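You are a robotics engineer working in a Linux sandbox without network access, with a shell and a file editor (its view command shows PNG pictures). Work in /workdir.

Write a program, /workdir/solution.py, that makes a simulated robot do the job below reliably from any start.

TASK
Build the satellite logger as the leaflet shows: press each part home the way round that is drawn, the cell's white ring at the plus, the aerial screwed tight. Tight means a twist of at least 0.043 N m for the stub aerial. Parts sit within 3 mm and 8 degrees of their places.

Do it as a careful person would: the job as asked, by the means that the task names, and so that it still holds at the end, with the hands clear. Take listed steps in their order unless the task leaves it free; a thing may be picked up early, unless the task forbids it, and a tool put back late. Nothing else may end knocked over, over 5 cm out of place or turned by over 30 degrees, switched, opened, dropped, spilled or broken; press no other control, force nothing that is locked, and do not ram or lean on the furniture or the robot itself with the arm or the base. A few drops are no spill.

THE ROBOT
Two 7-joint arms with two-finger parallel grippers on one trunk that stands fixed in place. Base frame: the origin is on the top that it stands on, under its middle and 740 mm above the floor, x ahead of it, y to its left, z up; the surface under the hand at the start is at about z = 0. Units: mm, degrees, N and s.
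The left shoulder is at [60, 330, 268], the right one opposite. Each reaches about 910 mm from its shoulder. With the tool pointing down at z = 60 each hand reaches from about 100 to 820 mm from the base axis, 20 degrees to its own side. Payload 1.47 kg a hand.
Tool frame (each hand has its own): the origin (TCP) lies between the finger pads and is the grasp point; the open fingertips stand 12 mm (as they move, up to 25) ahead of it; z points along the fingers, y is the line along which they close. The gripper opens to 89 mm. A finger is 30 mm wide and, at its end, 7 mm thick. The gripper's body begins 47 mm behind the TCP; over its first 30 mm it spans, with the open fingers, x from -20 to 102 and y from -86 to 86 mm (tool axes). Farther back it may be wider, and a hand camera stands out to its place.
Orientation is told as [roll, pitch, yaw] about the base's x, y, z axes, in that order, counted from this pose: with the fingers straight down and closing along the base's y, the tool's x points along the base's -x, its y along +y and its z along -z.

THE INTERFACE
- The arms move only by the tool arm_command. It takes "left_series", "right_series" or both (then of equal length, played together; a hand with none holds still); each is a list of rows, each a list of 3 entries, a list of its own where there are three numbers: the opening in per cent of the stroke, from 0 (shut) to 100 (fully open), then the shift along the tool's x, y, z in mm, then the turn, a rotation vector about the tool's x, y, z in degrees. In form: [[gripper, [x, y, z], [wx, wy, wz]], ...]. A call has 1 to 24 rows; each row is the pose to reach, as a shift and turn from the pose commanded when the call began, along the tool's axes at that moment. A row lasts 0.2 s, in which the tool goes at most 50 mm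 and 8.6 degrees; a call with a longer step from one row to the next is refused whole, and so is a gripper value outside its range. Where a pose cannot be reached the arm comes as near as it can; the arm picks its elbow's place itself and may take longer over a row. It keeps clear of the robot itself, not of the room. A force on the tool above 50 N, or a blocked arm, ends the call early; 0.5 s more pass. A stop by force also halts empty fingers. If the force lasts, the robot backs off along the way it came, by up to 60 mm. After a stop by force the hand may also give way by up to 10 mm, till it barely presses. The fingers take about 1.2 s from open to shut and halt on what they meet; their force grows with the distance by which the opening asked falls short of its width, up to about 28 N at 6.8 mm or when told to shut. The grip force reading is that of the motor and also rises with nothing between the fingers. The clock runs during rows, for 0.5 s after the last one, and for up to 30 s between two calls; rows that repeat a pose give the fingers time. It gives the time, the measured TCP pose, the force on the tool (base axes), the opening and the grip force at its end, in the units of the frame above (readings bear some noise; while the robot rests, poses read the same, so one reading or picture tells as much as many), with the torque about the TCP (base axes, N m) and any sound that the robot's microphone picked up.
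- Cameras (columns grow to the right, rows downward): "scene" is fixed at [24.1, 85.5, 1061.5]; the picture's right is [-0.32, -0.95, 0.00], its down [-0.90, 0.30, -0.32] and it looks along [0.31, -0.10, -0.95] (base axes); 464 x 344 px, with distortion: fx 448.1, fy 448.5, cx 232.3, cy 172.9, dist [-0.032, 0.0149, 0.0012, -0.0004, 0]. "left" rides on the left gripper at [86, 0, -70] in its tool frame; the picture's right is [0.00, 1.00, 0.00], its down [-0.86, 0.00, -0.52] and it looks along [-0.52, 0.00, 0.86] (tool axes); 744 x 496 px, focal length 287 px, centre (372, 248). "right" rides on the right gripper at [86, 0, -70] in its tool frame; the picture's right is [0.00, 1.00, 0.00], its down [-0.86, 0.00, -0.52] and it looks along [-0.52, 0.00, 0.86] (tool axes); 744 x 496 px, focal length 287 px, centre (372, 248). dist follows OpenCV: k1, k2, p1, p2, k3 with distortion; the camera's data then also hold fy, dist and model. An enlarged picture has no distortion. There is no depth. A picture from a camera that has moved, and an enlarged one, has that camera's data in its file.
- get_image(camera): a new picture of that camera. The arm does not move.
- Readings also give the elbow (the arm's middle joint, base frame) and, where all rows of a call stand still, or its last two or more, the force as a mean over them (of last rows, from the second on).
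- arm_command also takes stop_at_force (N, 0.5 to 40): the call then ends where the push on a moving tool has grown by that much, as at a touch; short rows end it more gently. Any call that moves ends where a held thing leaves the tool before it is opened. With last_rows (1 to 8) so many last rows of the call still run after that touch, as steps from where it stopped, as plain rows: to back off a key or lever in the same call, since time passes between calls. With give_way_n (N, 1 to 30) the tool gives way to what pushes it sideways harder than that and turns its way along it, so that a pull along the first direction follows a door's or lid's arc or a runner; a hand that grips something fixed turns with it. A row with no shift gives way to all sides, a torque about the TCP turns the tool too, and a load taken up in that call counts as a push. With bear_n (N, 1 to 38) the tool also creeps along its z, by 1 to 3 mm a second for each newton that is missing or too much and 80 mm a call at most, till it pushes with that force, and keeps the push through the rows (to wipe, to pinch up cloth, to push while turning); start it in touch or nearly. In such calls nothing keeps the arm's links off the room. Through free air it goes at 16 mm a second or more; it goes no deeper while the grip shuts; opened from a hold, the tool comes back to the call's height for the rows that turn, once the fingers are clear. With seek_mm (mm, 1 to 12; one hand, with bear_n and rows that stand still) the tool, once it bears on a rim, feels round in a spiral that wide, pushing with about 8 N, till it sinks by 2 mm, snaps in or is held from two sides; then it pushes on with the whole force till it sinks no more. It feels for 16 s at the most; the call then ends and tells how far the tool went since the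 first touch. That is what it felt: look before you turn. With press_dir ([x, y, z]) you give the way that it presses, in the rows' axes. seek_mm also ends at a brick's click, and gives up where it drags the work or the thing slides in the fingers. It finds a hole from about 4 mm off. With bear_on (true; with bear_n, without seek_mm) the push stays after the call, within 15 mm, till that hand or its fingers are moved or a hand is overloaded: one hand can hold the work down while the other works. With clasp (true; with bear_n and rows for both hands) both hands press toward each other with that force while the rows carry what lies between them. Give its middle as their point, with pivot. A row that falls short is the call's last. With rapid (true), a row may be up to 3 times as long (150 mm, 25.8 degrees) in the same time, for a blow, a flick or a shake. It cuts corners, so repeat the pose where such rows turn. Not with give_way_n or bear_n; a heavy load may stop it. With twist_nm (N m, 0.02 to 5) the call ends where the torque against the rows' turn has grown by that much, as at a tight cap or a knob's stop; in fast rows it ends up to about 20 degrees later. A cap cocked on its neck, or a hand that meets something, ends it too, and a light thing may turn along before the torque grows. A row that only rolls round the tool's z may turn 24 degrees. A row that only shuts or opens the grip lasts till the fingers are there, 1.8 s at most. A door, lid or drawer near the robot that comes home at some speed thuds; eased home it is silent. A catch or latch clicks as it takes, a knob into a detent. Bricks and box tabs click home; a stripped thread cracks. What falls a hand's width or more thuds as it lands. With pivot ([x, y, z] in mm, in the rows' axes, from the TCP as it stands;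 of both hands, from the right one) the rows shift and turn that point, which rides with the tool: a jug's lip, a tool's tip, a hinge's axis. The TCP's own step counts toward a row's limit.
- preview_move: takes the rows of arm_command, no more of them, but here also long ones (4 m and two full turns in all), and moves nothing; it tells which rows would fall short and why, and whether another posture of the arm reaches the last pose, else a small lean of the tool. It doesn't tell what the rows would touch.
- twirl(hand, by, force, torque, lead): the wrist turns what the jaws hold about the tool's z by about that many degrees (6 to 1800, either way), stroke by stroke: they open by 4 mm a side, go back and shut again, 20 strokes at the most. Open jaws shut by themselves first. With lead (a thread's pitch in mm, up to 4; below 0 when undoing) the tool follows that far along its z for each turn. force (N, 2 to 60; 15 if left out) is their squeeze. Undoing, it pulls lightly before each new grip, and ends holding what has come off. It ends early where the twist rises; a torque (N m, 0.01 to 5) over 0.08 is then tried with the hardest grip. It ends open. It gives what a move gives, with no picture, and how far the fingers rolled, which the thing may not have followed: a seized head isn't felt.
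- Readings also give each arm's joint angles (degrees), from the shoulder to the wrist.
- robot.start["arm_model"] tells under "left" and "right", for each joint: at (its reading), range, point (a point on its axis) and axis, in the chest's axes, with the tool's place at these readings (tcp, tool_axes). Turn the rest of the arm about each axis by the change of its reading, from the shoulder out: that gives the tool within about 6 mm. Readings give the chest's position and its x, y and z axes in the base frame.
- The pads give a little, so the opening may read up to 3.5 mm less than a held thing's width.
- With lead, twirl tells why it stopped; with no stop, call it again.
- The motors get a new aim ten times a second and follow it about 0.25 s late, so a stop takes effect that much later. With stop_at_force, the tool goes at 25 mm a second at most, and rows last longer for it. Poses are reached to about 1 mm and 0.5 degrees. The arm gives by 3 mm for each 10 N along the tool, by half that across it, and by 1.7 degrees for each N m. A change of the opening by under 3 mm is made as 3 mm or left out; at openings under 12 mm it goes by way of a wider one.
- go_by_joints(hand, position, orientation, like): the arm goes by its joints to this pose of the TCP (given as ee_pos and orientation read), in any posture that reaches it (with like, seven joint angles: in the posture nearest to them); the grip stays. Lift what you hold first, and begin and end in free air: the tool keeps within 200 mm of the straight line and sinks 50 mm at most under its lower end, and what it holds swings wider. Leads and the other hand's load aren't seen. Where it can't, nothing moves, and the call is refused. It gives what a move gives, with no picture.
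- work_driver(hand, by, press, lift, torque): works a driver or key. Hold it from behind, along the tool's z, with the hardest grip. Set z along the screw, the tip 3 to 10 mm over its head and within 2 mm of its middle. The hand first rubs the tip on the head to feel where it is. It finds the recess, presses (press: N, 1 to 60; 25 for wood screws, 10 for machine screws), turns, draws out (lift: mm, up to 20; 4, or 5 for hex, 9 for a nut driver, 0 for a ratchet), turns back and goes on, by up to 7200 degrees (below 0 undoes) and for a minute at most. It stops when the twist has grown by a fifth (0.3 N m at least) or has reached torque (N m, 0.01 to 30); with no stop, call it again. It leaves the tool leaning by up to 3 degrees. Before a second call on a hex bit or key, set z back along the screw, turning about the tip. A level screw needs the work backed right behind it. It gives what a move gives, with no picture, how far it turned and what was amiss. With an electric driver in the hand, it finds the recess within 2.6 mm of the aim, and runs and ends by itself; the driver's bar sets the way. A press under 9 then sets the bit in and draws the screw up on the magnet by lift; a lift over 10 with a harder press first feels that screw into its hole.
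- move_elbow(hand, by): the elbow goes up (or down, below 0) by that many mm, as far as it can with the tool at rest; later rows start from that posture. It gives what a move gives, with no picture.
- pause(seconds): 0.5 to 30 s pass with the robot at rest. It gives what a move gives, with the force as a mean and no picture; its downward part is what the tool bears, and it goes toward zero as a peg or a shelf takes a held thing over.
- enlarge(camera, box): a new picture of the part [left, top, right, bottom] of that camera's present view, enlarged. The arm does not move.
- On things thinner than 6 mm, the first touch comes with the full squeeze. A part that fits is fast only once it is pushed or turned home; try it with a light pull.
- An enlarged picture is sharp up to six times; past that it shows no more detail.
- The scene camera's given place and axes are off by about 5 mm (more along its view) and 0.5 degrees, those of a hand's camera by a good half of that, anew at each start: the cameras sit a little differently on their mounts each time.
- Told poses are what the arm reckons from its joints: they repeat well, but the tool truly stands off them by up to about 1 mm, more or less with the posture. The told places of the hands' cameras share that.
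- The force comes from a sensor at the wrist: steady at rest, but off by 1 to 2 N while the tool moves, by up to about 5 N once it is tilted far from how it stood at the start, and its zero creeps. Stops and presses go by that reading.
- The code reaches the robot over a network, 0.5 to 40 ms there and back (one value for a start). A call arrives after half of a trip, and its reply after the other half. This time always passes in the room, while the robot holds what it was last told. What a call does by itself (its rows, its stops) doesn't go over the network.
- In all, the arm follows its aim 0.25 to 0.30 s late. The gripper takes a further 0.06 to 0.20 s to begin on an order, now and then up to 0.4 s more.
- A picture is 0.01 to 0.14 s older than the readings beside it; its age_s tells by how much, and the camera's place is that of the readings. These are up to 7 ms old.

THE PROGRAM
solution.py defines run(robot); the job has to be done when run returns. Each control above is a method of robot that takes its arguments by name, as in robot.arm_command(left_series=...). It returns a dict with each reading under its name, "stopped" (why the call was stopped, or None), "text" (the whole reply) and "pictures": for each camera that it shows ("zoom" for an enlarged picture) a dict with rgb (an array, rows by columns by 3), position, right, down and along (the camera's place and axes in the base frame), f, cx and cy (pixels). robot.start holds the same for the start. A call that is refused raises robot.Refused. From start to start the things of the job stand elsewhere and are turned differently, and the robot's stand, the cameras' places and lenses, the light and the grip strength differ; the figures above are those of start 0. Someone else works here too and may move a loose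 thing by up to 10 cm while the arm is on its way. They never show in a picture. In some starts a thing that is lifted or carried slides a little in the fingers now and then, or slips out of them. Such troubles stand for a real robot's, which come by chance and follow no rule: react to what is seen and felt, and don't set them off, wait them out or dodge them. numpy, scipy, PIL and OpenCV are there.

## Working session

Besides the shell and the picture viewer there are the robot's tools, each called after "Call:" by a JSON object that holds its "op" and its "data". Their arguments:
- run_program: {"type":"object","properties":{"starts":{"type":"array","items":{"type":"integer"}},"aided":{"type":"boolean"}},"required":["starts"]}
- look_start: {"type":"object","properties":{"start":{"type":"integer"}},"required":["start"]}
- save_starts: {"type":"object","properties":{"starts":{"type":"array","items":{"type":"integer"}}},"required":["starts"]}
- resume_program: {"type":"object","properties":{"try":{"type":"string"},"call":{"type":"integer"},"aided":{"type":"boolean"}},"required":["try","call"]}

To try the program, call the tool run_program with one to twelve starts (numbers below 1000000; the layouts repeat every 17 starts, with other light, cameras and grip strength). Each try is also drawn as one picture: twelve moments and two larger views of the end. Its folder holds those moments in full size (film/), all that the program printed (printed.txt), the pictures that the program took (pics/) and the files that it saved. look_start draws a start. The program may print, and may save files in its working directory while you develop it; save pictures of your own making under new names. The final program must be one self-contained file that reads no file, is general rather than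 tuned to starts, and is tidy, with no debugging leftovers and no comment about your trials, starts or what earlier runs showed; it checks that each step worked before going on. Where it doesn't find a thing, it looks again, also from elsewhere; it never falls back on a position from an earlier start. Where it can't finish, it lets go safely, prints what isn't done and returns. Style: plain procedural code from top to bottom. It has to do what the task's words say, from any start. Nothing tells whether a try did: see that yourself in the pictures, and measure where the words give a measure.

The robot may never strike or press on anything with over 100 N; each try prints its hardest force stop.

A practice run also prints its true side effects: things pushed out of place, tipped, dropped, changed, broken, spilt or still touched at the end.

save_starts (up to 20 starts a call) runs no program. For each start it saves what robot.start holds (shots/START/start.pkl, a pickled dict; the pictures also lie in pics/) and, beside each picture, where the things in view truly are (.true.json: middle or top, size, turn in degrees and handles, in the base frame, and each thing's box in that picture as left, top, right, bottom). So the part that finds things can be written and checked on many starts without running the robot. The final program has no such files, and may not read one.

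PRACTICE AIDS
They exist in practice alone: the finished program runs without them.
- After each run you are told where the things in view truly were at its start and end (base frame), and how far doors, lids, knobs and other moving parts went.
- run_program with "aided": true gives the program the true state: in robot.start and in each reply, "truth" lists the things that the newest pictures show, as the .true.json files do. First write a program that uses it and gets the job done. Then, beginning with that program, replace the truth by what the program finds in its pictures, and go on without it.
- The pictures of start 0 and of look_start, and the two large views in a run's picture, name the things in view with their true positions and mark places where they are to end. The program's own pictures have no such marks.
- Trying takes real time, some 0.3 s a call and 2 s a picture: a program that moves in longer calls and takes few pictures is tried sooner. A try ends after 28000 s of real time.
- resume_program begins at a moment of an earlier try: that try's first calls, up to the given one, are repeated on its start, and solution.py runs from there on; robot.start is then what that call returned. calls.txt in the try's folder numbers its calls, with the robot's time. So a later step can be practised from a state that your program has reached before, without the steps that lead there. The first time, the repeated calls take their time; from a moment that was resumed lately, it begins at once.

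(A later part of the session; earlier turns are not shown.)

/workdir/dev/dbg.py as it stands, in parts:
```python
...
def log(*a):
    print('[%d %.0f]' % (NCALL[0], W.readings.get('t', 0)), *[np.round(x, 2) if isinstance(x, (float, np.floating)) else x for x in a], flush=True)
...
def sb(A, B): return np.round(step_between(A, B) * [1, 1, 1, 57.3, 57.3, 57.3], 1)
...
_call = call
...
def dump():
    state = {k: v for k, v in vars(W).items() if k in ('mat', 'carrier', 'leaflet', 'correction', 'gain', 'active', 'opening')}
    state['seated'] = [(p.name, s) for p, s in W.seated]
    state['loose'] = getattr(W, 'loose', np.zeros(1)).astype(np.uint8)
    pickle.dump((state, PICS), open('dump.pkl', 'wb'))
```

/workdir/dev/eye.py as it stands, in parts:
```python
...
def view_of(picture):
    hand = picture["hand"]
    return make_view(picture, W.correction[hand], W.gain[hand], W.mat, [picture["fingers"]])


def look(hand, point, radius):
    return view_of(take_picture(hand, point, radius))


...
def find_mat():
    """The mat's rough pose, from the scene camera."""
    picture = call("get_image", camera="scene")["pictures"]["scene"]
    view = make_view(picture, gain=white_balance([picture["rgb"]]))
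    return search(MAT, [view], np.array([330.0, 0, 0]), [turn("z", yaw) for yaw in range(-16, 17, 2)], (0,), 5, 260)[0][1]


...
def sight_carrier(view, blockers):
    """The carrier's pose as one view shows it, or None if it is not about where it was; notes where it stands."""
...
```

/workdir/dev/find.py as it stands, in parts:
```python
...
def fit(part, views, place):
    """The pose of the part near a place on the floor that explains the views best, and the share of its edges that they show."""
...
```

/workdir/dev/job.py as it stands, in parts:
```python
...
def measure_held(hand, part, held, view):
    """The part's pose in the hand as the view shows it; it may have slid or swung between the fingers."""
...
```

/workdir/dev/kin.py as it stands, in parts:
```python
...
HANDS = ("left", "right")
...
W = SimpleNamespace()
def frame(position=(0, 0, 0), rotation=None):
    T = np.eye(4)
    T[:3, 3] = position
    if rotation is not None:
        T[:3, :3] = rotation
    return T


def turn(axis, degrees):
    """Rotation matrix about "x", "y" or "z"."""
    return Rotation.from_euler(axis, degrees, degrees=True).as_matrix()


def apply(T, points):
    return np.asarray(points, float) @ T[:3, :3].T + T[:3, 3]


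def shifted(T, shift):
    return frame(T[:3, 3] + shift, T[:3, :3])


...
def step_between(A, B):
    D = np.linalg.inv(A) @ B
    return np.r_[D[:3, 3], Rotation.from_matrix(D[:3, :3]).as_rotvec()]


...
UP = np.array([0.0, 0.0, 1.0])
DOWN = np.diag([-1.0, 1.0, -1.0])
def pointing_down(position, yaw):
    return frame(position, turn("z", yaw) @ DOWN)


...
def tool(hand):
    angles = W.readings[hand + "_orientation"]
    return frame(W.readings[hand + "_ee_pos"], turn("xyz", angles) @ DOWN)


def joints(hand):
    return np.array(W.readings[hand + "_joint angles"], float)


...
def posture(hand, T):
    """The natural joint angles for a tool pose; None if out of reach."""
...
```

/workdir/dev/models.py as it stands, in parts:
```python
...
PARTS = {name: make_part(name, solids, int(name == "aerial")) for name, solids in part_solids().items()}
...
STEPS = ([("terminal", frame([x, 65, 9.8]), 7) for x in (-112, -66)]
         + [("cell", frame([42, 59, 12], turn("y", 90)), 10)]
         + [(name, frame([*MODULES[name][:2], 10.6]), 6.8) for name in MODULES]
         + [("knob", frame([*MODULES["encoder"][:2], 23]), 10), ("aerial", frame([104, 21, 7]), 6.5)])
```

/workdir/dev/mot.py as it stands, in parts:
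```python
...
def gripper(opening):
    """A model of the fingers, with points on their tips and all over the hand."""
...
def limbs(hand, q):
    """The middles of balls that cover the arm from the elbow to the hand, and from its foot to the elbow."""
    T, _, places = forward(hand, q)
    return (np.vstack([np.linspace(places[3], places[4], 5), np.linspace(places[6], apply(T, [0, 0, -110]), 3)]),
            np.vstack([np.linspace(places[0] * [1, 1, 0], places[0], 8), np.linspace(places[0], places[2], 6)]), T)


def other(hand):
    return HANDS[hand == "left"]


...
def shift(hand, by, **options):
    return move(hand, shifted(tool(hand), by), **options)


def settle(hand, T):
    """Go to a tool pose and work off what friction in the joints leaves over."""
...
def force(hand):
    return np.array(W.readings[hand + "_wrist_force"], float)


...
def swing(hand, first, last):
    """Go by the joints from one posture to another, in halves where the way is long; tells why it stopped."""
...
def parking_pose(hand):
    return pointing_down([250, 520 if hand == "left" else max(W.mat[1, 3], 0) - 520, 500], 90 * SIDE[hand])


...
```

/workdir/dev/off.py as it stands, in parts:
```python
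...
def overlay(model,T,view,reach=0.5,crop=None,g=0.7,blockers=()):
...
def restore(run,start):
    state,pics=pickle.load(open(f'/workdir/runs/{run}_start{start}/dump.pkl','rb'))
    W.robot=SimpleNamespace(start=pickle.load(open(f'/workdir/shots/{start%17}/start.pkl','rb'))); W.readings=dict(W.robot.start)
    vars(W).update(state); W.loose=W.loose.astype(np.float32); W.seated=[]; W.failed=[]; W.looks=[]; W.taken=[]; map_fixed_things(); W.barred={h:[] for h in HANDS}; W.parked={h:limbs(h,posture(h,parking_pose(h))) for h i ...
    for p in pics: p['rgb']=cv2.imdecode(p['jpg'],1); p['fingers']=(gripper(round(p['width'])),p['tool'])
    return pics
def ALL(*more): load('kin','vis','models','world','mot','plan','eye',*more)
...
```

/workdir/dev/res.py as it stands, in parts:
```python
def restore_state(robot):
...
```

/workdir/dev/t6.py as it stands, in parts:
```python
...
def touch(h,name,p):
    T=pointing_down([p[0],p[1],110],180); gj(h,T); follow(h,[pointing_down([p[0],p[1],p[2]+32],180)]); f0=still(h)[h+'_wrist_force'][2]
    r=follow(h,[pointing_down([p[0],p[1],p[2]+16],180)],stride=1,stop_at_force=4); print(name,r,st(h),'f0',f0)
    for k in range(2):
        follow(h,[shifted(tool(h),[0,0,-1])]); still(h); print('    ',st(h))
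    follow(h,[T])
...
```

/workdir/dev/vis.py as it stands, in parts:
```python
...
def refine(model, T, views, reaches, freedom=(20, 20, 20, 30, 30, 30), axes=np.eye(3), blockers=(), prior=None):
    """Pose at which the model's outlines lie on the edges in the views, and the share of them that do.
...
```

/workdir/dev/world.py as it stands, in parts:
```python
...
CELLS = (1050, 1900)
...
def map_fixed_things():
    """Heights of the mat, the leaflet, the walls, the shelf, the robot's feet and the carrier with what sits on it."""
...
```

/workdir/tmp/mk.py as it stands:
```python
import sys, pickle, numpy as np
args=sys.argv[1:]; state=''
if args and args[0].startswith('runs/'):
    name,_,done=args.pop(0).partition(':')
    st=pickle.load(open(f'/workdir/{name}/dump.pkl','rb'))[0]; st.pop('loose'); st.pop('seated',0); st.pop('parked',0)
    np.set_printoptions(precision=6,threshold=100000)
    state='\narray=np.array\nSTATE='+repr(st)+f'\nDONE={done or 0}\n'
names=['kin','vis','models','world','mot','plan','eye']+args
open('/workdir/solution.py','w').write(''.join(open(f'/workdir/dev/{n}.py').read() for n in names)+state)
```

```bash
cd /workdir
grep -n -E 'held|carrier|press' runs/026_start18/printed.txt | head -5 | cut -c1-150; sed -n '103,113p' runs/026_start18/calls.txt; sed -n '444,452p' runs/026_start18/calls.txt
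cat > dev/t12.py <<'E'

def prep(robot, h, k, above):
    restore_state(robot)
    W.active = h; W.opening[h] = 0
    name, seat, entry = STEPS[k]; part = PARTS[name]
    held = np.linalg.inv(tool(h)) @ shifted(W.carrier @ seat, above * UP)
    shift(h, (16 - above) * UP)
    view = look(h, apply(W.carrier @ seat, part.middle) + 8 * UP, 50)
    held = refine(part, tool(h) @ held, [view], (3, 2.5, 2, 1.5, 1, 0.6, 0.6), (2, 2, 2, 2, 2, 2))[0]
    held = np.linalg.inv(tool(h)) @ held
    held = measure_held(h, part, held, view)
    carrier = sight_carrier(view, [(part, tool(h) @ held)])
    log('held', held)
    return carrier @ seat @ np.linalg.inv(held), carrier[:3, :3]

def probe(h, home, R, off, yaw=0):
    T = frame(home[:3, 3] + R @ np.r_[off, 0], turn('z', yaw) @ home[:3, :3])
    settle(h, shifted(T, 8.5 * UP))
    zero = force(h)
    for k in range(14):
        shift(h, np.r_[0.5 * (T[:2, 3] - tool(h)[:2, 3]), -0.8])
        if (force(h) - zero)[2] > 2.5 or tool(h)[2, 3] < home[2, 3] + 2.5: break
    e = sb(home, tool(h))
    log('probe', off, yaw, np.round((tool(h)[:3, 3] - home[:3, 3]) @ R, 1), 'rot', e[3:], 'f', np.round((force(h) - zero) @ R, 1))
    return zero

def run(robot):
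    h = 'left'
    home, R = prep(robot, h, DONE, 8.8)
    for off in [(0, 0), (0.5, 0), (1, 0), (1.6, 0), (2.3, 0), (-0.5, 0), (-1, 0), (-1.6, 0), (-2.3, 0), (0, 0.5), (0, 1), (0, 1.6), (0, 2.3), (0, -0.5), (0, -1), (0, -1.6), (0, -2.3), (0, 0)]:
        probe(h, home, R, off)
        shift(h, (home[2, 3] + 9.5 - tool(h)[2, 3]) * UP)
    for yaw in (1.5, -1.5, 3, -3):
        probe(h, home, R, (0, 0), yaw)
        shift(h, (home[2, 3] + 9.5 - tool(h)[2, 3]) * UP)
E
python3 tmp/mk.py runs/026_start18:0 find dbg job res t12
```

```text
10:[69 120] held [-1.3  0.7  2.2  0.3  0.8  0.2] 0.67 plain 0.67 diff 2.7
17:[106 166] held [-0.5  0.6  0.7  0.8 -0.1 -0.5] 0.81 plain 0.74 diff 0.96
18:[106 166] carrier [ 1.1 -0.2  0.4 -0.  -0.  -0.1] 0.88
19:[112 171]   press [-0.6  0.7  5.9] [-0.4 -0.2  0.1]
20:[113 172]   press [ 0.2 -0.3  5. ] [-2.3  1.7  5.9]
103 161.4 s arm_command
104 163.2 s go_by_joints
105 165.6 s arm_command
106 165.6 s enlarge
107 167.2 s arm_command
108 168.0 s arm_command
109 168.7 s arm_command
110 169.4 s arm_command
111 170.2 s arm_command
112 170.9 s arm_command
113 171.7 s arm_command
444 595.7 s arm_command
445 595.7 s enlarge
446 597.8 s arm_command
447 598.6 s arm_command
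448 599.3 s arm_command
449 600.1 s arm_command
450 600.8 s arm_command
451 601.5 s arm_command
452 602.3 s arm_command
```

Call:
{"op": "resume_program", "data": {"try": "runs/026_start18", "call": 111, "aided": true}}

```text
start 18: the program ran to its end; ended at 366 s after 255 calls; force stops 0; side effects: logger terminal is still touched; picture: runs/027_start18/film.png
truly, at the start (base frame, mm): carrier board middle [308.0, 32.0, 29.0], turned -90.0 degrees; logger controller middle [326.0, 397.0, 14.0], turned -155.0 degrees; logger display middle [253.0, 277.0, 18.0], turned -90.0 degrees; satellite receiver middle [170.0, 130.0, 8.0], turned 47.0 degrees; motion sensor middle [333.0, 207.0, 18.0], turned -90.0 degrees; memory module middle [208.0, 199.0, 14.0], turned 90.0 degrees; radio module middle [382.0, 295.0, 15.0], turned 144.0 degrees; charging module middle [177.0, -79.0, 6.0], turned -143.0 degrees; menu encoder middle [314.0, -249.0, 16.0], turned -91.0 degrees; screw terminal middle [476.0, -66.0, 15.0], turned -60.0 degrees; screw terminal middle [206.0, -294.0, 15.0], turned 121.0 degrees; menu knob middle [388.0, -286.0, 16.0], turned 94.0 degrees; stub aerial middle [323.0, -283.0, 36.0], turned -90.0 degrees; logger cell middle [441.0, -208.0, 17.0], turned -98.0 degrees; leaflet middle [621.0, 123.0, 133.0], turned -90.0 degrees; logger work board middle [338.0, 32.0, 9.0], turned -90.0 degrees
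truly, at the end (base frame, mm): carrier board middle [308.0, 32.0, 29.0], turned -90.0 degrees; logger display middle [253.0, 277.0, 18.0], turned -90.0 degrees; satellite receiver middle [170.0, 130.0, 8.0], turned 47.0 degrees; motion sensor middle [333.0, 207.0, 18.0], turned -90.0 degrees; memory module middle [208.0, 199.0, 14.0], turned 90.0 degrees; radio module middle [382.0, 295.0, 15.0], turned 144.0 degrees; charging module middle [177.0, -79.0, 6.0], turned -143.0 degrees; menu encoder middle [314.0, -249.0, 16.0], turned -91.0 degrees; screw terminal middle [374.0, 142.0, 55.0], turned -93.0 degrees; screw terminal middle [206.0, -294.0, 15.0], turned 121.0 degrees; menu knob middle [388.0, -286.0, 16.0], turned 93.0 degrees; stub aerial middle [323.0, -283.0, 36.0], turned -90.0 degrees; logger cell middle [441.0, -208.0, 17.0], turned -98.0 degrees; logger work board middle [338.0, 32.0, 9.0], turned -90.0 degrees; leaflet middle [621.0, 123.0, 133.0], turned -90.0 degrees
[2 176] held [-1.3 -0.   1.  -0.1  1.3 -0.2] 0.82 plain 0.76 diff 1.52
[2 176] carrier [ 0.2 -0.9  0.4 -0.  -0.   0.1] 0.88
[2 176] held [[ 1.   -0.   -0.02 -1.25]
 [-0.   -1.   -0.01  0.58]
 [-0.02  0.01 -1.   28.72]
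 [ 0.    0.    0.    1.  ]]
[10 183] probe (0, 0) 0 [-0.   0.2  5.1] rot [ 0.3 -0.  -0.2] f [-0.6 -1.   3. ]
[21 191] probe (0.5, 0) 0 [0.4 0.1 5. ] rot [ 0.2  0.2 -0. ] f [-0.6 -0.8  3.2]
[33 200] probe (1, 0) 0 [1.1 0.4 5.1] rot [-0.1 -0.  -0. ] f [0.7 0.8 2.9]
[46 210] probe (1.6, 0) 0 [ 1.8 -0.2  5.2] rot [-0.3 -0.1  0. ] f [-1.3 -1.   5.5]
[58 219] probe (2.3, 0) 0 [2.1 0.1 5. ] rot [-0. -0. -0.] f [-0.6 -1.5  6. ]
[67 226] probe (-0.5, 0) 0 [-0.5  0.1  4.4] rot [-0.  -0.1  0. ] f [-0.9 -0.9  2.6]
[80 235] probe (-1, 0) 0 [-1.5 -0.   1.8] rot [-0.  -0.1  0. ] f [-0.9 -0.7  0.6]
[95 246] probe (-1.6, 0) 0 [-1.8  0.1  1.7] rot [-0.2 -0.1  0. ] f [-0.3 -2.6 -0.1]
[108 256] probe (-2.3, 0) 0 [-2.5 -0.1  3.6] rot [ 0.2  0.3 -0.3] f [-0.2 -1.3  2.8]
[117 263] probe (0, 0.5) 0 [0.2 0.6 5.1] rot [-0.1 -0.   0.1] f [-0.1 -0.6  2.7]
[129 272] probe (0, 1) 0 [-0.2  0.7  4.7] rot [-0.3 -0.2  0.2] f [-2.6 -2.1  4.1]
[142 281] probe (0, 1.6) 0 [-0.2  1.6  5.1] rot [0.3 0.3 0.1] f [-1.4 -1.8  5.4]
[152 289] probe (0, 2.3) 0 [-0.4  3.   5.1] rot [-0.1 -0.  -0.4] f [-0.8 -0.9  3.1]
[160 295] probe (0, -0.5) 0 [-0.2 -0.3  4.8] rot [-0.  -0.1  0. ] f [-1.9  0.3  3. ]
[172 304] probe (0, -1) 0 [-0.4 -0.7  4.6] rot [ 0.1 -0.  -0.2] f [-2.6  0.5  2.8]
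[184 313] probe (0, -1.6) 0 [-0.2 -1.2  5.1] rot [0.2 0.2 0.1] f [-0.5 -1.   2.8]
[196 322] probe (0, -2.3) 0 [-0.2 -2.   4.9] rot [-0.2 -0.   0.1] f [ 1.  -0.6  2.8]
[209 331] probe (0, 0) 0 [-0.1  0.4  4.8] rot [ 0.1 -0.6  0. ] f [-2.   0.6  3. ]
[221 340] probe (0, 0) 1.5 [-0.   0.1  5.1] rot [-0.2  0.1 -1.2] f [-0.7 -2.4  5.5]
[230 347] probe (0, 0) -1.5 [0.4 0.6 4.9] rot [0.1 0.2 1.1] f [0.7 1.  2.8]
[242 356] probe (0, 0) 3 [0.2 0.2 4.9] rot [ 0.2  0.4 -2.7] f [-0.5 -0.7  3.2]
[254 365] probe (0, 0) -3 [-0.2 -0.3  4.9] rot [0.1 0.  2.5] f [-3.1 -1.3  3.8]
```

```bash
cd /workdir; cut -c1-120 runs/026_start18/printed.txt | grep -E 'press|eased|snap|DONE|held|gap|carrier' | sed -n '40,125p'; cut -c1-120 runs/026_start19/printed.txt | grep -E 'press|eased|snap|DONE|held|gap|carrier' | head -70
python3 - <<'E'
s=open('/workdir/dev/t12.py').read()
a=s.index('def run(')
s=s[:a]+'''def run(robot):
    h = 'left'
    home, R = prep(robot, h, DONE, 8.8)
    log('toolx in carrier', home[:3, 0] @ R)
    X, Y = (home[:3, 0] @ R)[:2], (home[:3, 1] @ R)[:2]
    for a, b in [(0, 0), (-1, 0), (-2, 0), (-3, 0), (-4, 0), (1, 0), (2, 0), (3, 0), (-1.5, 1), (-1.5, -1), (-1.5, 2), (-1.5, -2)]:
        zero = probe(h, home, R, np.round(a * X + b * Y, 1))
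        for k in range(2):
            if tool(h)[2, 3] > home[2, 3] + 2.6:
                shift(h, -1.3 * UP); log('     more', np.round((tool(h)[:3, 3] - home[:3, 3]) @ R, 1), np.round((force(h) - zero) @ R, 1))
        shift(h, (home[2, 3] + 11 - tool(h)[2, 3]) * UP)
'''
open('/workdir/dev/t12.py','w').write(s)
E
python3 tmp/mk.py runs/026_start18:5 find dbg job res t12
```

```text
[246 339]   press [ 0.  -0.8  3.4] [-4.5 -7.1 37.6]
[247 340]   press [-0.1 -0.9  3.3] [-3.2 -4.5 37.3]
[248 341]   press [-0.1 -1.   3.2] [-2.7 -3.9 38.2]
[249 342]    ! arm_command None heard: snap
[249 342]   eased [ 0.  -1.2 -2.8] [ 3.6  3.  -5.5]
[250 342] carrier [-0.2  0.3  0.6  0.  -0.1 -0. ] 0.84
[250 342] gap [ 0.1  0.1 -0.3  0.5  0.1 -0.6] 0.61
[257 350]   press [0.1 0.  5.3] [0.3 0.  0.2]
[258 351]   press [0.3 0.  2.1] [ 0.2  0.2 -0.1]
[259 351]   press [ 0.1 -0.1  0. ] [0.3 0.  0. ]
[260 352]   press [ 0.2  0.1 -0.8] [-1.4 -1.9  4.8]
[261 353]   press [ 0.3  0.1 -0.9] [-1.8 -2.4  8.5]
[262 354]   press [ 0.4  0.2 -0.9] [-4.  -5.5 14.6]
[263 354]   press [ 0.4  0.1 -1. ] [-4.9 -6.2 19.4]
[264 355]   press [ 0.2  0.  -1. ] [-4.1 -4.7 22.5]
[265 356]   press [ 0.1  0.  -1. ] [-3.6 -5.8 26.8]
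[266 356]   press [ 0.1 -0.1 -1.1] [-4.5 -6.9 31.6]
[267 357]   press [ 0.1 -0.1 -1.1] [-5.2 -7.9 36.1]
[268 358]   press [-0.  -0.2 -1.1] [-4.7 -6.9 39.8]
[269 359]   press [-0.1 -0.3 -1.2] [-4.6 -6.6 42.7]
[270 360]   press [-0.2 -0.4 -1.1] [-2.7 -3.5 42.5]
[271 360]   press [-0.2 -0.4 -1.2] [-3.2 -4.1 44.3]
[272 362]   eased [ 0.1  0.1 -0.9] [-0.9 -0.1  7.6]
[282 371]   press [-0.8 -0.5  5.8] [ 0.3 -0.1  0. ]
[283 372]   press [0.5 0.2 3.5] [ 0.  -0.1 -0.1]
[284 373]   press [-0.   0.4  0.3] [ 0.2 -0.2 -0.1]
[285 373]   press [-0.7 -0.3 -0.7] [-1.1 -1.6  3.6]
[286 374]   press [-0.5 -0.3 -0.8] [-4.1 -3.8  9.7]
[287 375]   press [-0.5 -0.3 -0.8] [-3.9 -5.3 14.4]
[288 376]   press [-0.6 -0.3 -0.9] [-4.6 -6.2 19.1]
[289 376]   press [-0.7 -0.4 -0.9] [-5.6 -6.8 23.5]
[290 377]   press [-0.8 -0.5 -0.9] [-4.9 -5.8 26.9]
[291 378]   press [-0.9 -0.5 -1. ] [-5.7 -6.8 31.5]
[292 379]   press [-1.  -0.5 -1. ] [-6.3 -7.4 36.2]
[293 379]   press [-1.1 -0.7 -1. ] [-5.  -5.4 38.3]
[294 380]   press [-1.1 -0.7 -1.1] [-4.4 -6.6 42.8]
[295 381]   press [-1.2 -0.7 -1.1] [-3.8 -5.6 43.8]
[296 382]   eased [-1.  -0.3 -0.8] [-0.4 -0.7  7.3]
[299 385] carrier [ 0.   0.1  0.6  0.  -0.1  0. ] 0.77
[299 385] gap [-0.1  0.  -0.1  0.2  0.1 -0. ] 0.81
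[299 385] DONE terminal
[319 417] held [-0.2 -0.1 -0.6  0.2  1.2  0.4] 0.75 plain 0.72 diff 1.3
[319 417] carrier [ 0.   0.1  0.3 -0.  -0.1 -0. ] 0.78
[325 423]   press [-0.6  0.4  9. ] [0.1 0.1 0. ]
[326 424]   press [ 0.  -0.1  6.5] [-0.3 -1.9  2.5]
[327 424]   press [ 0.2 -0.   5.5] [-1.1 -2.   5.4]
[328 425]   press [ 0.1 -0.2  3.6] [-0.8 -1.   6. ]
[329 426]    ! arm_command None heard: snap
[329 426]   press [ 0.1 -0.1  0.1] [-0.9 -1.3  5.3]
[330 427]   eased [ 0.1 -0.1 -0.1] [-0.1 -0.6  0.8]
[333 429] carrier [-0.1 -0.   0.4 -0.  -0.  -0. ] 0.72
[333 429] gap [-0.7  0.2 -0.1 -0.2  0.9  0.3] 0.84
[333 429] DONE cell
[361 480] held [-0.3  0.5  1.2 -0.3  6.2  0.2] 0.65 plain 0.59 diff 3.64
[361 480] carrier [ 0.3 -0.5  0.2  0.  -0.1  0.1] 0.84
[367 486]   press [-1.8  0.3  6.2] [-2.6  0.3  2.5]
[368 487]   press [-1.9  0.5  5.2] [-2.5 -0.8  5. ]
[369 487]   press [-1.8  0.4  4.5] [-3.9 -3.1 10. ]
[370 488]   press [-1.7  0.5  3.9] [-4.5 -4.  14.3]
[371 489]   press [-1.9  0.4  2.6] [-4.6 -4.3 17.3]
[372 490]   press [-1.9  0.4  2.3] [-4.2 -6.3 22.5]
[373 490]   press [-2.   0.5  1.9] [-4.3 -6.6 25.8]
[374 491]   press [-1.8  0.3  0.3] [-3.1 -5.  27.1]
[375 492]   press [-1.8  0.3  0.3] [-3.7 -6.4 32.1]
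[376 492]   press [-1.8  0.1 -0.7] [-2.9 -5.7 34.3]
[377 493]    ! arm_command None heard: snap
[377 493]   press [-1.5 -0.  -2.4] [-2.4 -4.4 35.6]
[378 495]   eased [-1.2  0.2 -2.3] [-0.5 -0.9  7.1]
[381 497] carrier [-0.3  0.2  0.6  0.  -0.  -0. ] 0.83
[381 497] gap [-0.1 -0.4  0.2  4.8 -0.5 -0.1] 0.67
[381 497] DONE receiver
[407 543] held [-1.3  0.6 -0.  -1.4  0.   0.1] 0.62 plain 0.62 diff 1.9
[407 543] carrier [ 1.7  0.4  0.1  0.1 -0.1 -0.1] 0.89
[413 549]   press [-0.2  0.1  6.4] [-1.   0.8  1.8]
[414 549]   press [-0.3  0.   5.3] [-1.7  1.1  5.2]
[415 550]   press [-0.2  0.   4.1] [-1.9  1.7  9.5]
[416 551]   press [ 0.  -0.1  3.1] [-3.4  2.9 14.3]
[417 552]    ! arm_command None heard: snap
[417 552]   press [-0.2  0.  -0.4] [-1.5  1.9 13.1]
[418 552]   eased [-0.2  0.  -0.4] [ 1.5 -1.   2. ]
[421 554] carrier [ 0.1  0.4  0.4 -0.  -0.1  0. ] 0.93
[421 554] gap [-0.1  0.1  0.2  0.5  0.2 -0.4] 0.8
[421 554] DONE controller
[445 596] held [-3.1 -0.   1.2  0.6 -1.4  0.8] 0.86 plain 0.76 diff 4.21
[445 596] carrier [-0.5  0.1  0.4 -0.  -0.   0. ] 0.78
[451 602]   press [ 0.5 -0.1  5.4] [0.2 0.4 0.2]
[67 114] held [-1.3  0.9  3.3  0.5 -1.   0.4] 0.87 plain 0.81 diff 4.02
[110 170] held [ 0.5  0.7 -0.7 -0.4 -0.2  0.2] 0.75 plain 0.74 diff 1.21
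[110 170] carrier [-0.2  1.   1.  -0.1 -0.1  0.4] 0.93
[116 175]   press [-0.1  0.1  6.1] [-0.2 -0.1  0.1]
[117 176]   press [ 0.6 -0.1  4.1] [0.8 0.5 3.2]
[118 177]   press [ 0.5 -0.4 -0. ] [0.1 0.  0.3]
[119 177]   press [ 0.5 -0.6 -0.2] [0.3 1.1 7. ]
[120 178]   press [ 0.5 -0.6 -0.4] [-1.4  4.1 14.8]
[121 179]    ! arm_command None heard: snap
[121 179]   press [ 0.8 -0.2 -1.4] [-3.2  4.7 19.8]
[122 180]   eased [ 0.8 -0.2 -1.4] [-0.6  0.7  2.9]
[125 182] carrier [ 0.2 -0.2  1.1  0.  -0.  -0.1] 0.83
[125 182] gap [-0.1 -0.  -0.2 -0.   0.2  0.1] 0.83
[125 182] DONE terminal
[146 222] held [-1.3  0.1 -2.2 -0.3  6.7 -0.3] 0.54 plain 0.48 diff 4.27
[177 265] held [-0.5  0.3  0.6  1.5  0.5 -1.3] 0.76 plain 0.76 diff 1.0
[212 302] held [-0.4  0.3 -0.   0.2 -0.1 -0.3] 0.73 plain 0.73 diff 0.6
[212 302] carrier [-0.2 -1.   0.5  0.  -0.  -0.3] 0.87
[216 307]   press [-1.  -0.1  5.8] [-0.1  0.2  0.3]
[217 307]   press [-0.3  0.1  4.8] [-2.4 -2.1  5.2]
[218 308]   press [-0.3  0.1  4.8] [-3.  -4.8 11.2]
[219 309]   press [-0.3  0.   4.8] [-2.7 -6.  16.5]
[220 310]   press [-0.4  0.   4.8] [-4.3 -6.7 21.9]
[221 310]   press [-0.4 -0.1  4.7] [-3.6 -6.9 24.4]
[222 311]   press [-0.4 -0.1  4.7] [-4.8 -7.8 29.8]
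[223 312]   press [-0.4 -0.2  4.6] [-4.5 -8.4 34.4]
[224 313]   press [-0.5 -0.3  4.5] [-4.1 -6.9 38.4]
[225 314]   eased [-0.4  0.2  4.5] [-0.1 -0.6  5.2]
[226 314] carrier [-0.   0.2  0.4 -0.   0.  -0. ] 0.85
[226 314] gap [ 0.   0.3  5.1 -0.3 -0.5 -0.1] 0.54
[232 321]   press [ 0.2 -0.5  5.4] [-0.3  0.1  0. ]
[233 321]   press [0.2 0.6 3.4] [-0.2  0.2 -0.1]
[234 322]   press [ 0.4 -0.6  0.5] [-0.3  0.4  0.5]
[235 323]   press [ 0.3 -0.1  0.4] [-0.1 -3.2  6.2]
[236 324]   press [0.4 0.1 0.2] [-1.2 -4.7 11.7]
[237 324]   press [0.6 0.3 0. ] [-2.2 -5.6 17.2]
[238 325]    ! arm_command None heard: snap
[238 325]   press [ 0.5  0.1 -1. ] [-2.4 -7.2 20.9]
[239 326]   eased [ 0.6 -0.2 -0.9] [-1.1 -2.6  4.6]
[242 329] carrier [-0.1  0.   0.4 -0.  -0.   0. ] 0.8
[242 329] gap [-0.  -0.1 -0.1 -0.4 -0.1 -0.1] 0.8
[242 329] DONE terminal
[266 363] held [-0.5 -0.   0.9 -0.2 -0.7 -0.2] 0.87 plain 0.8 diff 1.47
[266 363] carrier [ 0.2  0.4  0.3 -0.   0.  -0. ] 0.73
[272 369]   press [-0.7 -0.5  9.1] [-1.5  0.1 -0.2]
[273 369]   press [-1.2 -0.3  6.1] [-2.1  0.4  1. ]
[274 370]   press [-1.   0.   5.4] [-4.3 -1.9  5.2]
[275 371]   press [-1.2  0.   3.7] [-3.7 -1.4  6.6]
[276 372]   press [-1.2  0.   3.6] [-4.3 -3.5 12.2]
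[277 372]    ! arm_command None heard: snap
[277 372]   press [-1.3  0.1 -0.3] [-0.5 -0.8  6.9]
[278 373]   eased [-1.2  0.1 -0.8] [-1.6 -0.4  2.8]
[281 375] carrier [ 0.2 -0.   0.3  0.   0.   0. ] 0.72
[281 375] gap [-0.3  0.1  0.2  0.1 -1.1 -0.1] 0.83
[281 375] DONE cell
```

Call:
{"op": "resume_program", "data": {"try": "runs/026_start18", "call": 450, "aided": true}}

```text
start 18: the program crashed; ended at 606 s after 2 calls; force stops 0; side effects: none; picture: runs/028_start18/film.png
truly, at the start (base frame, mm): carrier board middle [308.0, 32.0, 29.0], turned -90.0 degrees; logger controller middle [326.0, 397.0, 14.0], turned -155.0 degrees; logger display middle [253.0, 277.0, 18.0], turned -90.0 degrees; satellite receiver middle [170.0, 130.0, 8.0], turned 47.0 degrees; motion sensor middle [333.0, 207.0, 18.0], turned -90.0 degrees; memory module middle [208.0, 199.0, 14.0], turned 90.0 degrees; radio module middle [382.0, 295.0, 15.0], turned 144.0 degrees; charging module middle [177.0, -79.0, 6.0], turned -143.0 degrees; menu encoder middle [314.0, -249.0, 16.0], turned -91.0 degrees; screw terminal middle [476.0, -66.0, 15.0], turned -60.0 degrees; screw terminal middle [206.0, -294.0, 15.0], turned 121.0 degrees; menu knob middle [388.0, -286.0, 16.0], turned 94.0 degrees; stub aerial middle [323.0, -283.0, 36.0], turned -90.0 degrees; logger cell middle [441.0, -208.0, 17.0], turned -98.0 degrees; leaflet middle [621.0, 123.0, 133.0], turned -90.0 degrees; logger work board middle [338.0, 32.0, 9.0], turned -90.0 degrees
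truly, at the end (base frame, mm): 
[2 606] held [  3.1   0.2  15.1  -0.1 -12.7   0.1] 0.44 plain 0.0 diff 4.64
Traceback (most recent call last):
  File "solution.py", line 1608, in run
    home, R = prep(robot, h, DONE, 8.8)
              ~~~~^^^^^^^^^^^^^^^^^^^^^
  File "solution.py", line 1590, in prep
    held = measure_held(h, part, held, view)
  File "solution.py", line 1382, in measure_held
    raise Trouble("it is not in the hand as it should be")
<run_path>.Trouble: it is not in the hand as it should be
```

```bash
cd /workdir; ls runs/028_start18/pics | tail -5; tail -5 runs/028_start18/calls.txt
```

```text
500_zoom.json
500_zoom.png
448 603.0 s arm_command
449 603.7 s arm_command
450 604.5 s arm_command
451 605.8 s arm_command
452 605.8 s enlarge
```

View /workdir/runs/028_start18/film.png

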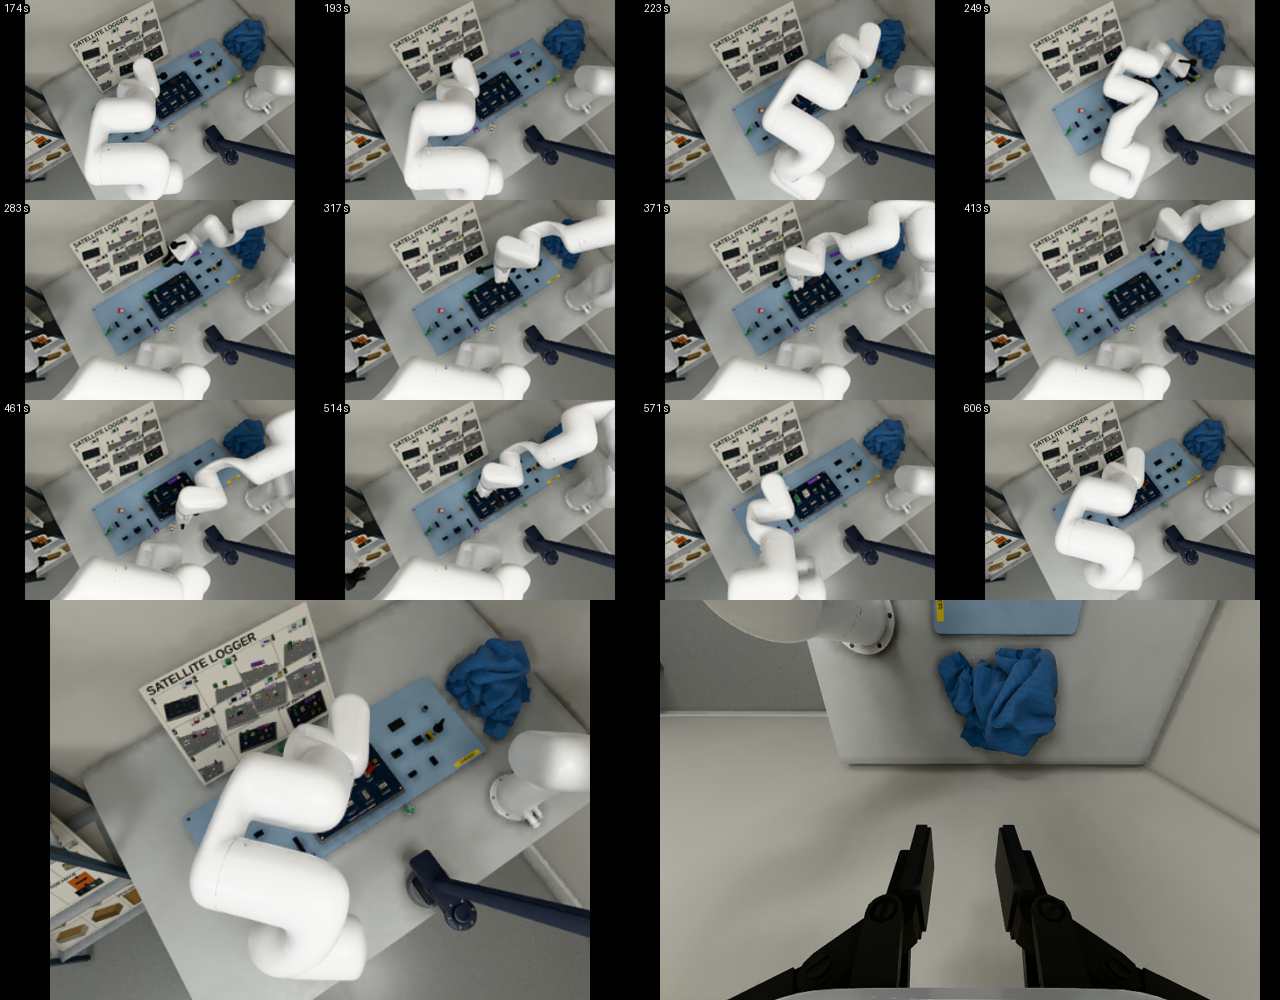

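View /workdir/runs/028_start18/pics/500_zoom.png

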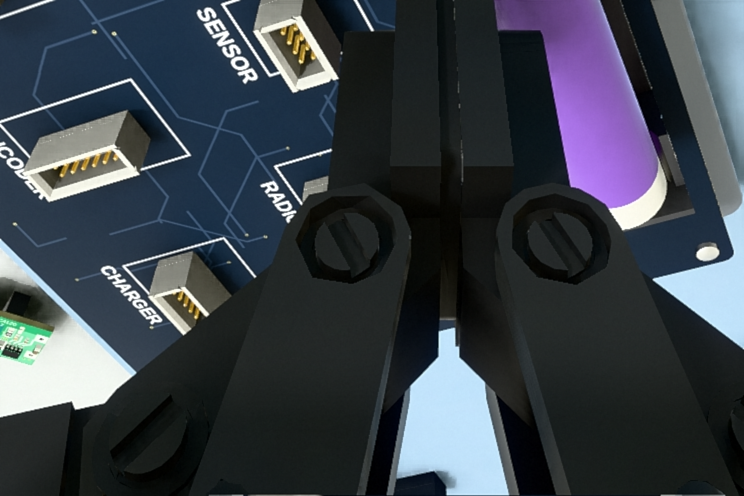

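```bash
cd /workdir; cat > tmp/r5.py <<'E'
exec(open('dev/off.py').read()); ALL('find')
from PIL import Image
pics=restore('026',18); by={p['call']:p for p in pics}
part=PARTS['radio']
views=[view_of(p) for p in pics if 421<p['call']<=429]
P0,share=fit(part,views,np.array([381.,292,8])); print(P0[:3,3],share)
v=view_of(by[433]); P,share=refine(part,P0,[v],(2, 2, 1.5, 1, 0.6), (1.5, 1.5, 0.5, 1, 1, 2)); print(P[:3,3],share,by[433]['tool'][:3,3])
T=by[433]['tool'].copy(); T[:3,3]=[381.9,294.1,37.2]
held=np.linalg.inv(T)@P; print(held)
v2=view_of(by[445]); T2=by[445]['tool']
ims=[overlay(part,P,v,crop=28),overlay(part,T2@held,v2,crop=28)]
for fr in ((2,.5,2,1.5,6,1.5),(0.1,.5,2,1.5,6,1.5),(2,.5,0.1,1.5,6,1.5),(2,.5,0.1,0.5,0.5,1.5)):
  for dx in (0,-3):
    Q,share=refine(part,T2@frame([dx*(fr[0]>1),0,0])@held,[v2],(2.5,2,1.5,1,0.6,0.6),fr,T2[:3,:3])
    print(fr,dx,(np.linalg.inv(T2)@Q)[:3,3]-held[:3,3],np.degrees(step_between(T2@held,Q)[3:]),share)
    if dx==-3: ims.append(overlay(part,Q,v2,crop=28))
Image.fromarray(np.vstack([np.hstack(ims[i:i+3]) for i in range(0,6,3)])).resize((1500,1000)).save('tmp/o.png')
E
python3 tmp/r5.py
```

```text
[382.26 293.6   16.25] 0.7413597366188921
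[382.07 293.96  16.28] 0.8971931538670588 [383.5 292.2  59. ]
[[-1.   -0.    0.01  0.15]
 [-0.    1.    0.   -0.02]
 [-0.01  0.   -1.   20.92]
 [ 0.    0.    0.    1.  ]]
(2, 0.5, 2, 1.5, 6, 1.5) 0 [-1.7  -0.19 -0.47] [-0.48  0.73 -0.57] 0.7666295291883343
(2, 0.5, 2, 1.5, 6, 1.5) -3 [-3.38 -0.22  1.26] [-0.44 -0.86 -0.65] 0.8557393708360699
(0.1, 0.5, 2, 1.5, 6, 1.5) 0 [-0.02 -0.27 -2.18] [-0.51  1.89 -0.57] 0.7271172787160618
(0.1, 0.5, 2, 1.5, 6, 1.5) -3 [-0.02 -0.27 -2.18] [-0.51  1.89 -0.57] 0.7271172787160618
(2, 0.5, 0.1, 1.5, 6, 1.5) 0 [-2.14 -0.16 -0.01] [-0.53  0.5  -0.61] 0.8525788905556982
(2, 0.5, 0.1, 1.5, 6, 1.5) -3 [-2.15 -0.16 -0.  ] [-0.53  0.48 -0.62] 0.849917484196241
(2, 0.5, 0.1, 0.5, 0.5, 1.5) 0 [-2.16 -0.11 -0.  ] [-0.02  0.19 -0.19] 0.8407045737977366
(2, 0.5, 0.1, 0.5, 0.5, 1.5) -3 [-2.17 -0.11  0.  ] [-0.03  0.18 -0.18] 0.8408952845074754
```

View /workdir/tmp/o.png

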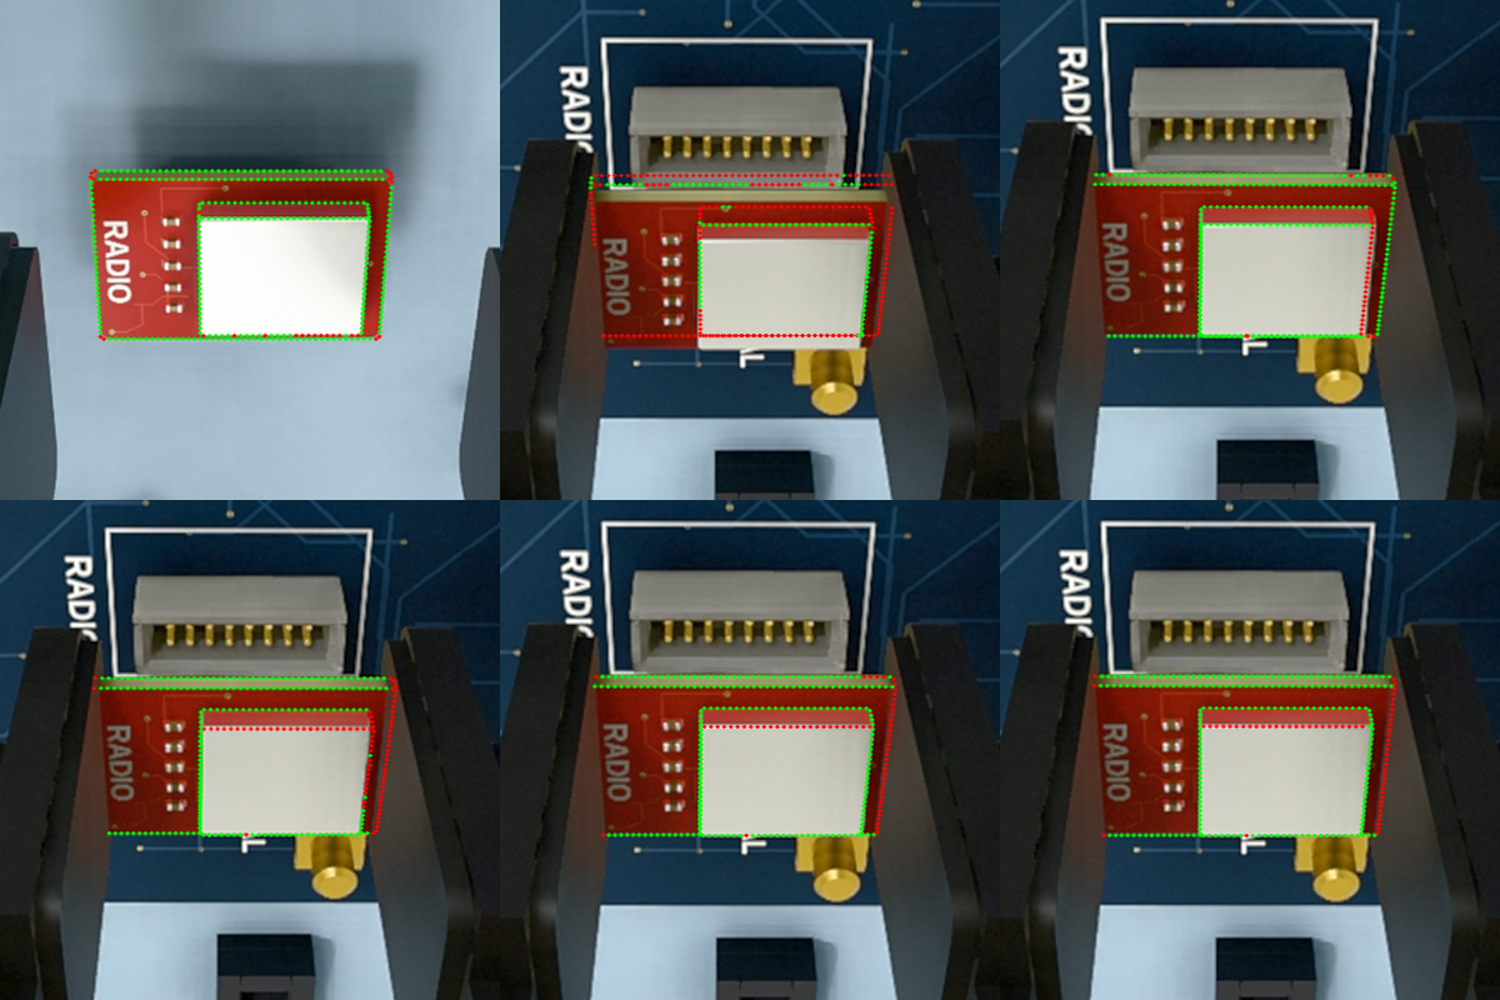

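```bash
cd /workdir
cat > dev/t13.py <<'E'

def run(robot):
    W.robot, W.readings, W.active = robot, dict(robot.start), "left"
    W.opening, W.correction = {hand: 88.8 for hand in HANDS}, {hand: np.eye(4) for hand in HANDS}
    W.carrier, W.seated, W.calibrated, W.surveys, W.barred = None, [], [], 0, {hand: [] for hand in HANDS}
    W.mat = find_mat()
    W.leaflet, W.loose = W.mat @ frame([160, 0, 0]), np.zeros(CELLS, np.float32)
    map_fixed_things()
    W.parked = {hand: limbs(hand, posture(hand, parking_pose(hand))) for hand in HANDS}
    for h in HANDS:
        W.active = h
        swing(h, joints(h), posture(h, parking_pose(h)))
    seed = int(abs(W.readings['left_elbow'][0] * 1000 + robot.start['left_ee_pos'][0] * 10))
    rng = np.random.default_rng(seed); out = []
    for h in HANDS:
        n = 0; W.active = h
        home = posture(h, pointing_down([330, 0, 250], 180))
        swing(h, joints(h), home)
        while n < 130:
            T = pointing_down([rng.uniform(60, 300), rng.uniform(-400, 400), rng.uniform(95, 300)], rng.uniform(0, 360))
            a = rng.uniform(0, 6.28); T[:3, :3] = Rotation.from_rotvec(np.radians(rng.choice([0, 0, 20, 40])) * np.array([np.cos(a), np.sin(a), 0])).as_matrix() @ T[:3, :3]
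            q = posture(h, T)
            if q is None or abs(q[6]) > 170 or q[3] > 182 or abs(q[5]) < 5 or abs(q[4]) > 100 or abs(q[6] - joints(h)[6]) > 130: continue
            outer, inner, _ = limbs(h, q)
            pts = apply(T, gripper(89).points[::3])
            if pts[:, 2].min() < 60: continue
            near = min(cdist(pts, np.vstack([inner, W.parked[other(h)][1]])).min() - 100, np.hypot(*pts[:, :2].T).min() - 100, np.hypot(*outer[:, :2].T).min() - 150, cdist(outer, np.vstack(W.parked[other(h)][:2])).min() - 170)
            if not -35 < near < 40: continue
            n += 1
            ang = Rotation.from_matrix(T[:3, :3] @ DOWN).as_euler("xyz", degrees=True)
            q0 = joints(h)
            try:
                r = _call("go_by_joints", hand=h, position=list(T[:3, 3]), orientation=list(ang), like=list(q)); res = r['stopped'] or 'ok'
            except robot.Refused as e: res = str(e)
            out.append((h, q, q0, joints(h), joints(other(h)), res))
        swing(h, joints(h), home); swing(h, joints(h), posture(h, parking_pose(h)))
    pickle.dump(out, open('coll.pkl', 'wb'))
    print(len(out), sum(o[-1] == 'ok' for o in out), set(o[-1][:60] for o in out))
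E
python3 tmp/mk.py find dbg job t13
```

```text
(no output)
```

Call:
{"op": "run_program", "data": {"starts": [18,19], "aided": true}}

```text
start 18: the program ran to its end; ended at 577 s after 274 calls; force stops 0; side effects: pressed on wallx- with the arm or base; picture: runs/029_start18/film.png
truly, at the start (base frame, mm): carrier board middle [308.0, 32.0, 29.0], turned -90.0 degrees; logger controller middle [326.0, 397.0, 14.0], turned -155.0 degrees; logger display middle [253.0, 277.0, 18.0], turned -90.0 degrees; satellite receiver middle [170.0, 130.0, 8.0], turned 47.0 degrees; motion sensor middle [333.0, 207.0, 18.0], turned -90.0 degrees; memory module middle [208.0, 199.0, 14.0], turned 90.0 degrees; radio module middle [382.0, 295.0, 15.0], turned 144.0 degrees; charging module middle [177.0, -79.0, 6.0], turned -143.0 degrees; menu encoder middle [314.0, -249.0, 16.0], turned -91.0 degrees; screw terminal middle [476.0, -66.0, 15.0], turned -60.0 degrees; screw terminal middle [206.0, -294.0, 15.0], turned 121.0 degrees; menu knob middle [388.0, -286.0, 16.0], turned 94.0 degrees; stub aerial middle [323.0, -283.0, 36.0], turned -90.0 degrees; logger cell middle [441.0, -208.0, 17.0], turned -98.0 degrees; leaflet middle [621.0, 123.0, 133.0], turned -90.0 degrees; logger work board middle [338.0, 32.0, 9.0], turned -90.0 degrees
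truly, at the end (base frame, mm): carrier board middle [308.0, 32.0, 29.0], turned -90.0 degrees; logger controller middle [326.0, 397.0, 14.0], turned -155.0 degrees; logger display middle [253.0, 277.0, 18.0], turned -90.0 degrees; satellite receiver middle [170.0, 130.0, 8.0], turned 47.0 degrees; motion sensor middle [333.0, 207.0, 18.0], turned -90.0 degrees; memory module middle [208.0, 199.0, 14.0], turned 90.0 degrees; radio module middle [382.0, 295.0, 15.0], turned 144.0 degrees; charging module middle [177.0, -79.0, 6.0], turned -143.0 degrees; menu encoder middle [314.0, -249.0, 16.0], turned -91.0 degrees; screw terminal middle [476.0, -66.0, 15.0], turned -60.0 degrees; screw terminal middle [206.0, -294.0, 15.0], turned 121.0 degrees; menu knob middle [388.0, -286.0, 16.0], turned 94.0 degrees; stub aerial middle [323.0, -283.0, 36.0], turned -90.0 degrees; logger cell middle [441.0, -208.0, 17.0], turned -98.0 degrees
[12 572]    ! go_by_joints None hardest press of base, trunk or arm so far: 368 N
[13 574]    ! go_by_joints None hardest press of base, trunk or arm so far: 368 N
[14 577]    ! go_by_joints None hardest press of base, trunk or arm so far: 368 N
260 231 {'ok', 'stopped (right hand): the arm was blocked (forearm on someth', 'it found no way there; nothing moved'}

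start 19: the program ran to its end; ended at 602 s after 273 calls; force stops 0; side effects: pressed on wallx- with the arm or base; picture: runs/029_start19/film.png
truly, at the start (base frame, mm): carrier board middle [347.0, 23.0, 29.0], turned 7.0 degrees; logger controller middle [86.0, 170.0, 6.0], turned -120.0 degrees; logger display middle [253.0, 277.0, 18.0], turned -90.0 degrees; satellite receiver middle [179.0, 352.0, 8.0], turned 63.0 degrees; motion sensor middle [333.0, 207.0, 18.0], turned -90.0 degrees; memory module middle [381.0, 303.0, 14.0], turned 110.0 degrees; radio module middle [356.0, 367.0, 14.0], turned -145.0 degrees; charging module middle [167.0, -316.0, 6.0], turned 34.0 degrees; menu encoder middle [174.0, -31.0, 8.0], turned -179.0 degrees; screw terminal middle [380.0, 161.0, 15.0], turned -121.0 degrees; screw terminal middle [377.0, -264.0, 15.0], turned -13.0 degrees; menu knob middle [115.0, -252.0, 8.0], turned -158.0 degrees; stub aerial middle [323.0, -283.0, 36.0], turned -90.0 degrees; logger cell middle [394.0, -193.0, 21.0], turned -90.0 degrees; leaflet middle [621.0, 18.0, 133.0], turned -89.0 degrees; logger work board middle [338.0, 32.0, 9.0], turned -90.0 degrees
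truly, at the end (base frame, mm): carrier board middle [347.0, 23.0, 29.0], turned 7.0 degrees; logger controller middle [86.0, 170.0, 6.0], turned -120.0 degrees; logger display middle [253.0, 277.0, 18.0], turned -90.0 degrees; satellite receiver middle [179.0, 352.0, 8.0], turned 63.0 degrees; motion sensor middle [333.0, 207.0, 18.0], turned -90.0 degrees; memory module middle [381.0, 303.0, 14.0], turned 110.0 degrees; radio module middle [356.0, 367.0, 14.0], turned -145.0 degrees; charging module middle [167.0, -316.0, 6.0], turned 34.0 degrees; menu encoder middle [174.0, -31.0, 8.0], turned -179.0 degrees; screw terminal middle [380.0, 161.0, 15.0], turned -121.0 degrees; screw terminal middle [377.0, -264.0, 15.0], turned -13.0 degrees; menu knob middle [115.0, -252.0, 8.0], turned -158.0 degrees; stub aerial middle [323.0, -283.0, 36.0], turned -90.0 degrees; logger cell middle [394.0, -193.0, 21.0], turned -90.0 degrees
[11 597]    ! go_by_joints None hardest press of base, trunk or arm so far: 355 N
[12 600]    ! go_by_joints None hardest press of base, trunk or arm so far: 355 N
[13 602]    ! go_by_joints None hardest press of base, trunk or arm so far: 355 N
260 233 {'stopped (right hand): the arm was blocked (upper arm on some', 'ok', 'stopped (right hand): the arm was blocked (forearm on someth', 'it found no way there; nothing moved'}
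```

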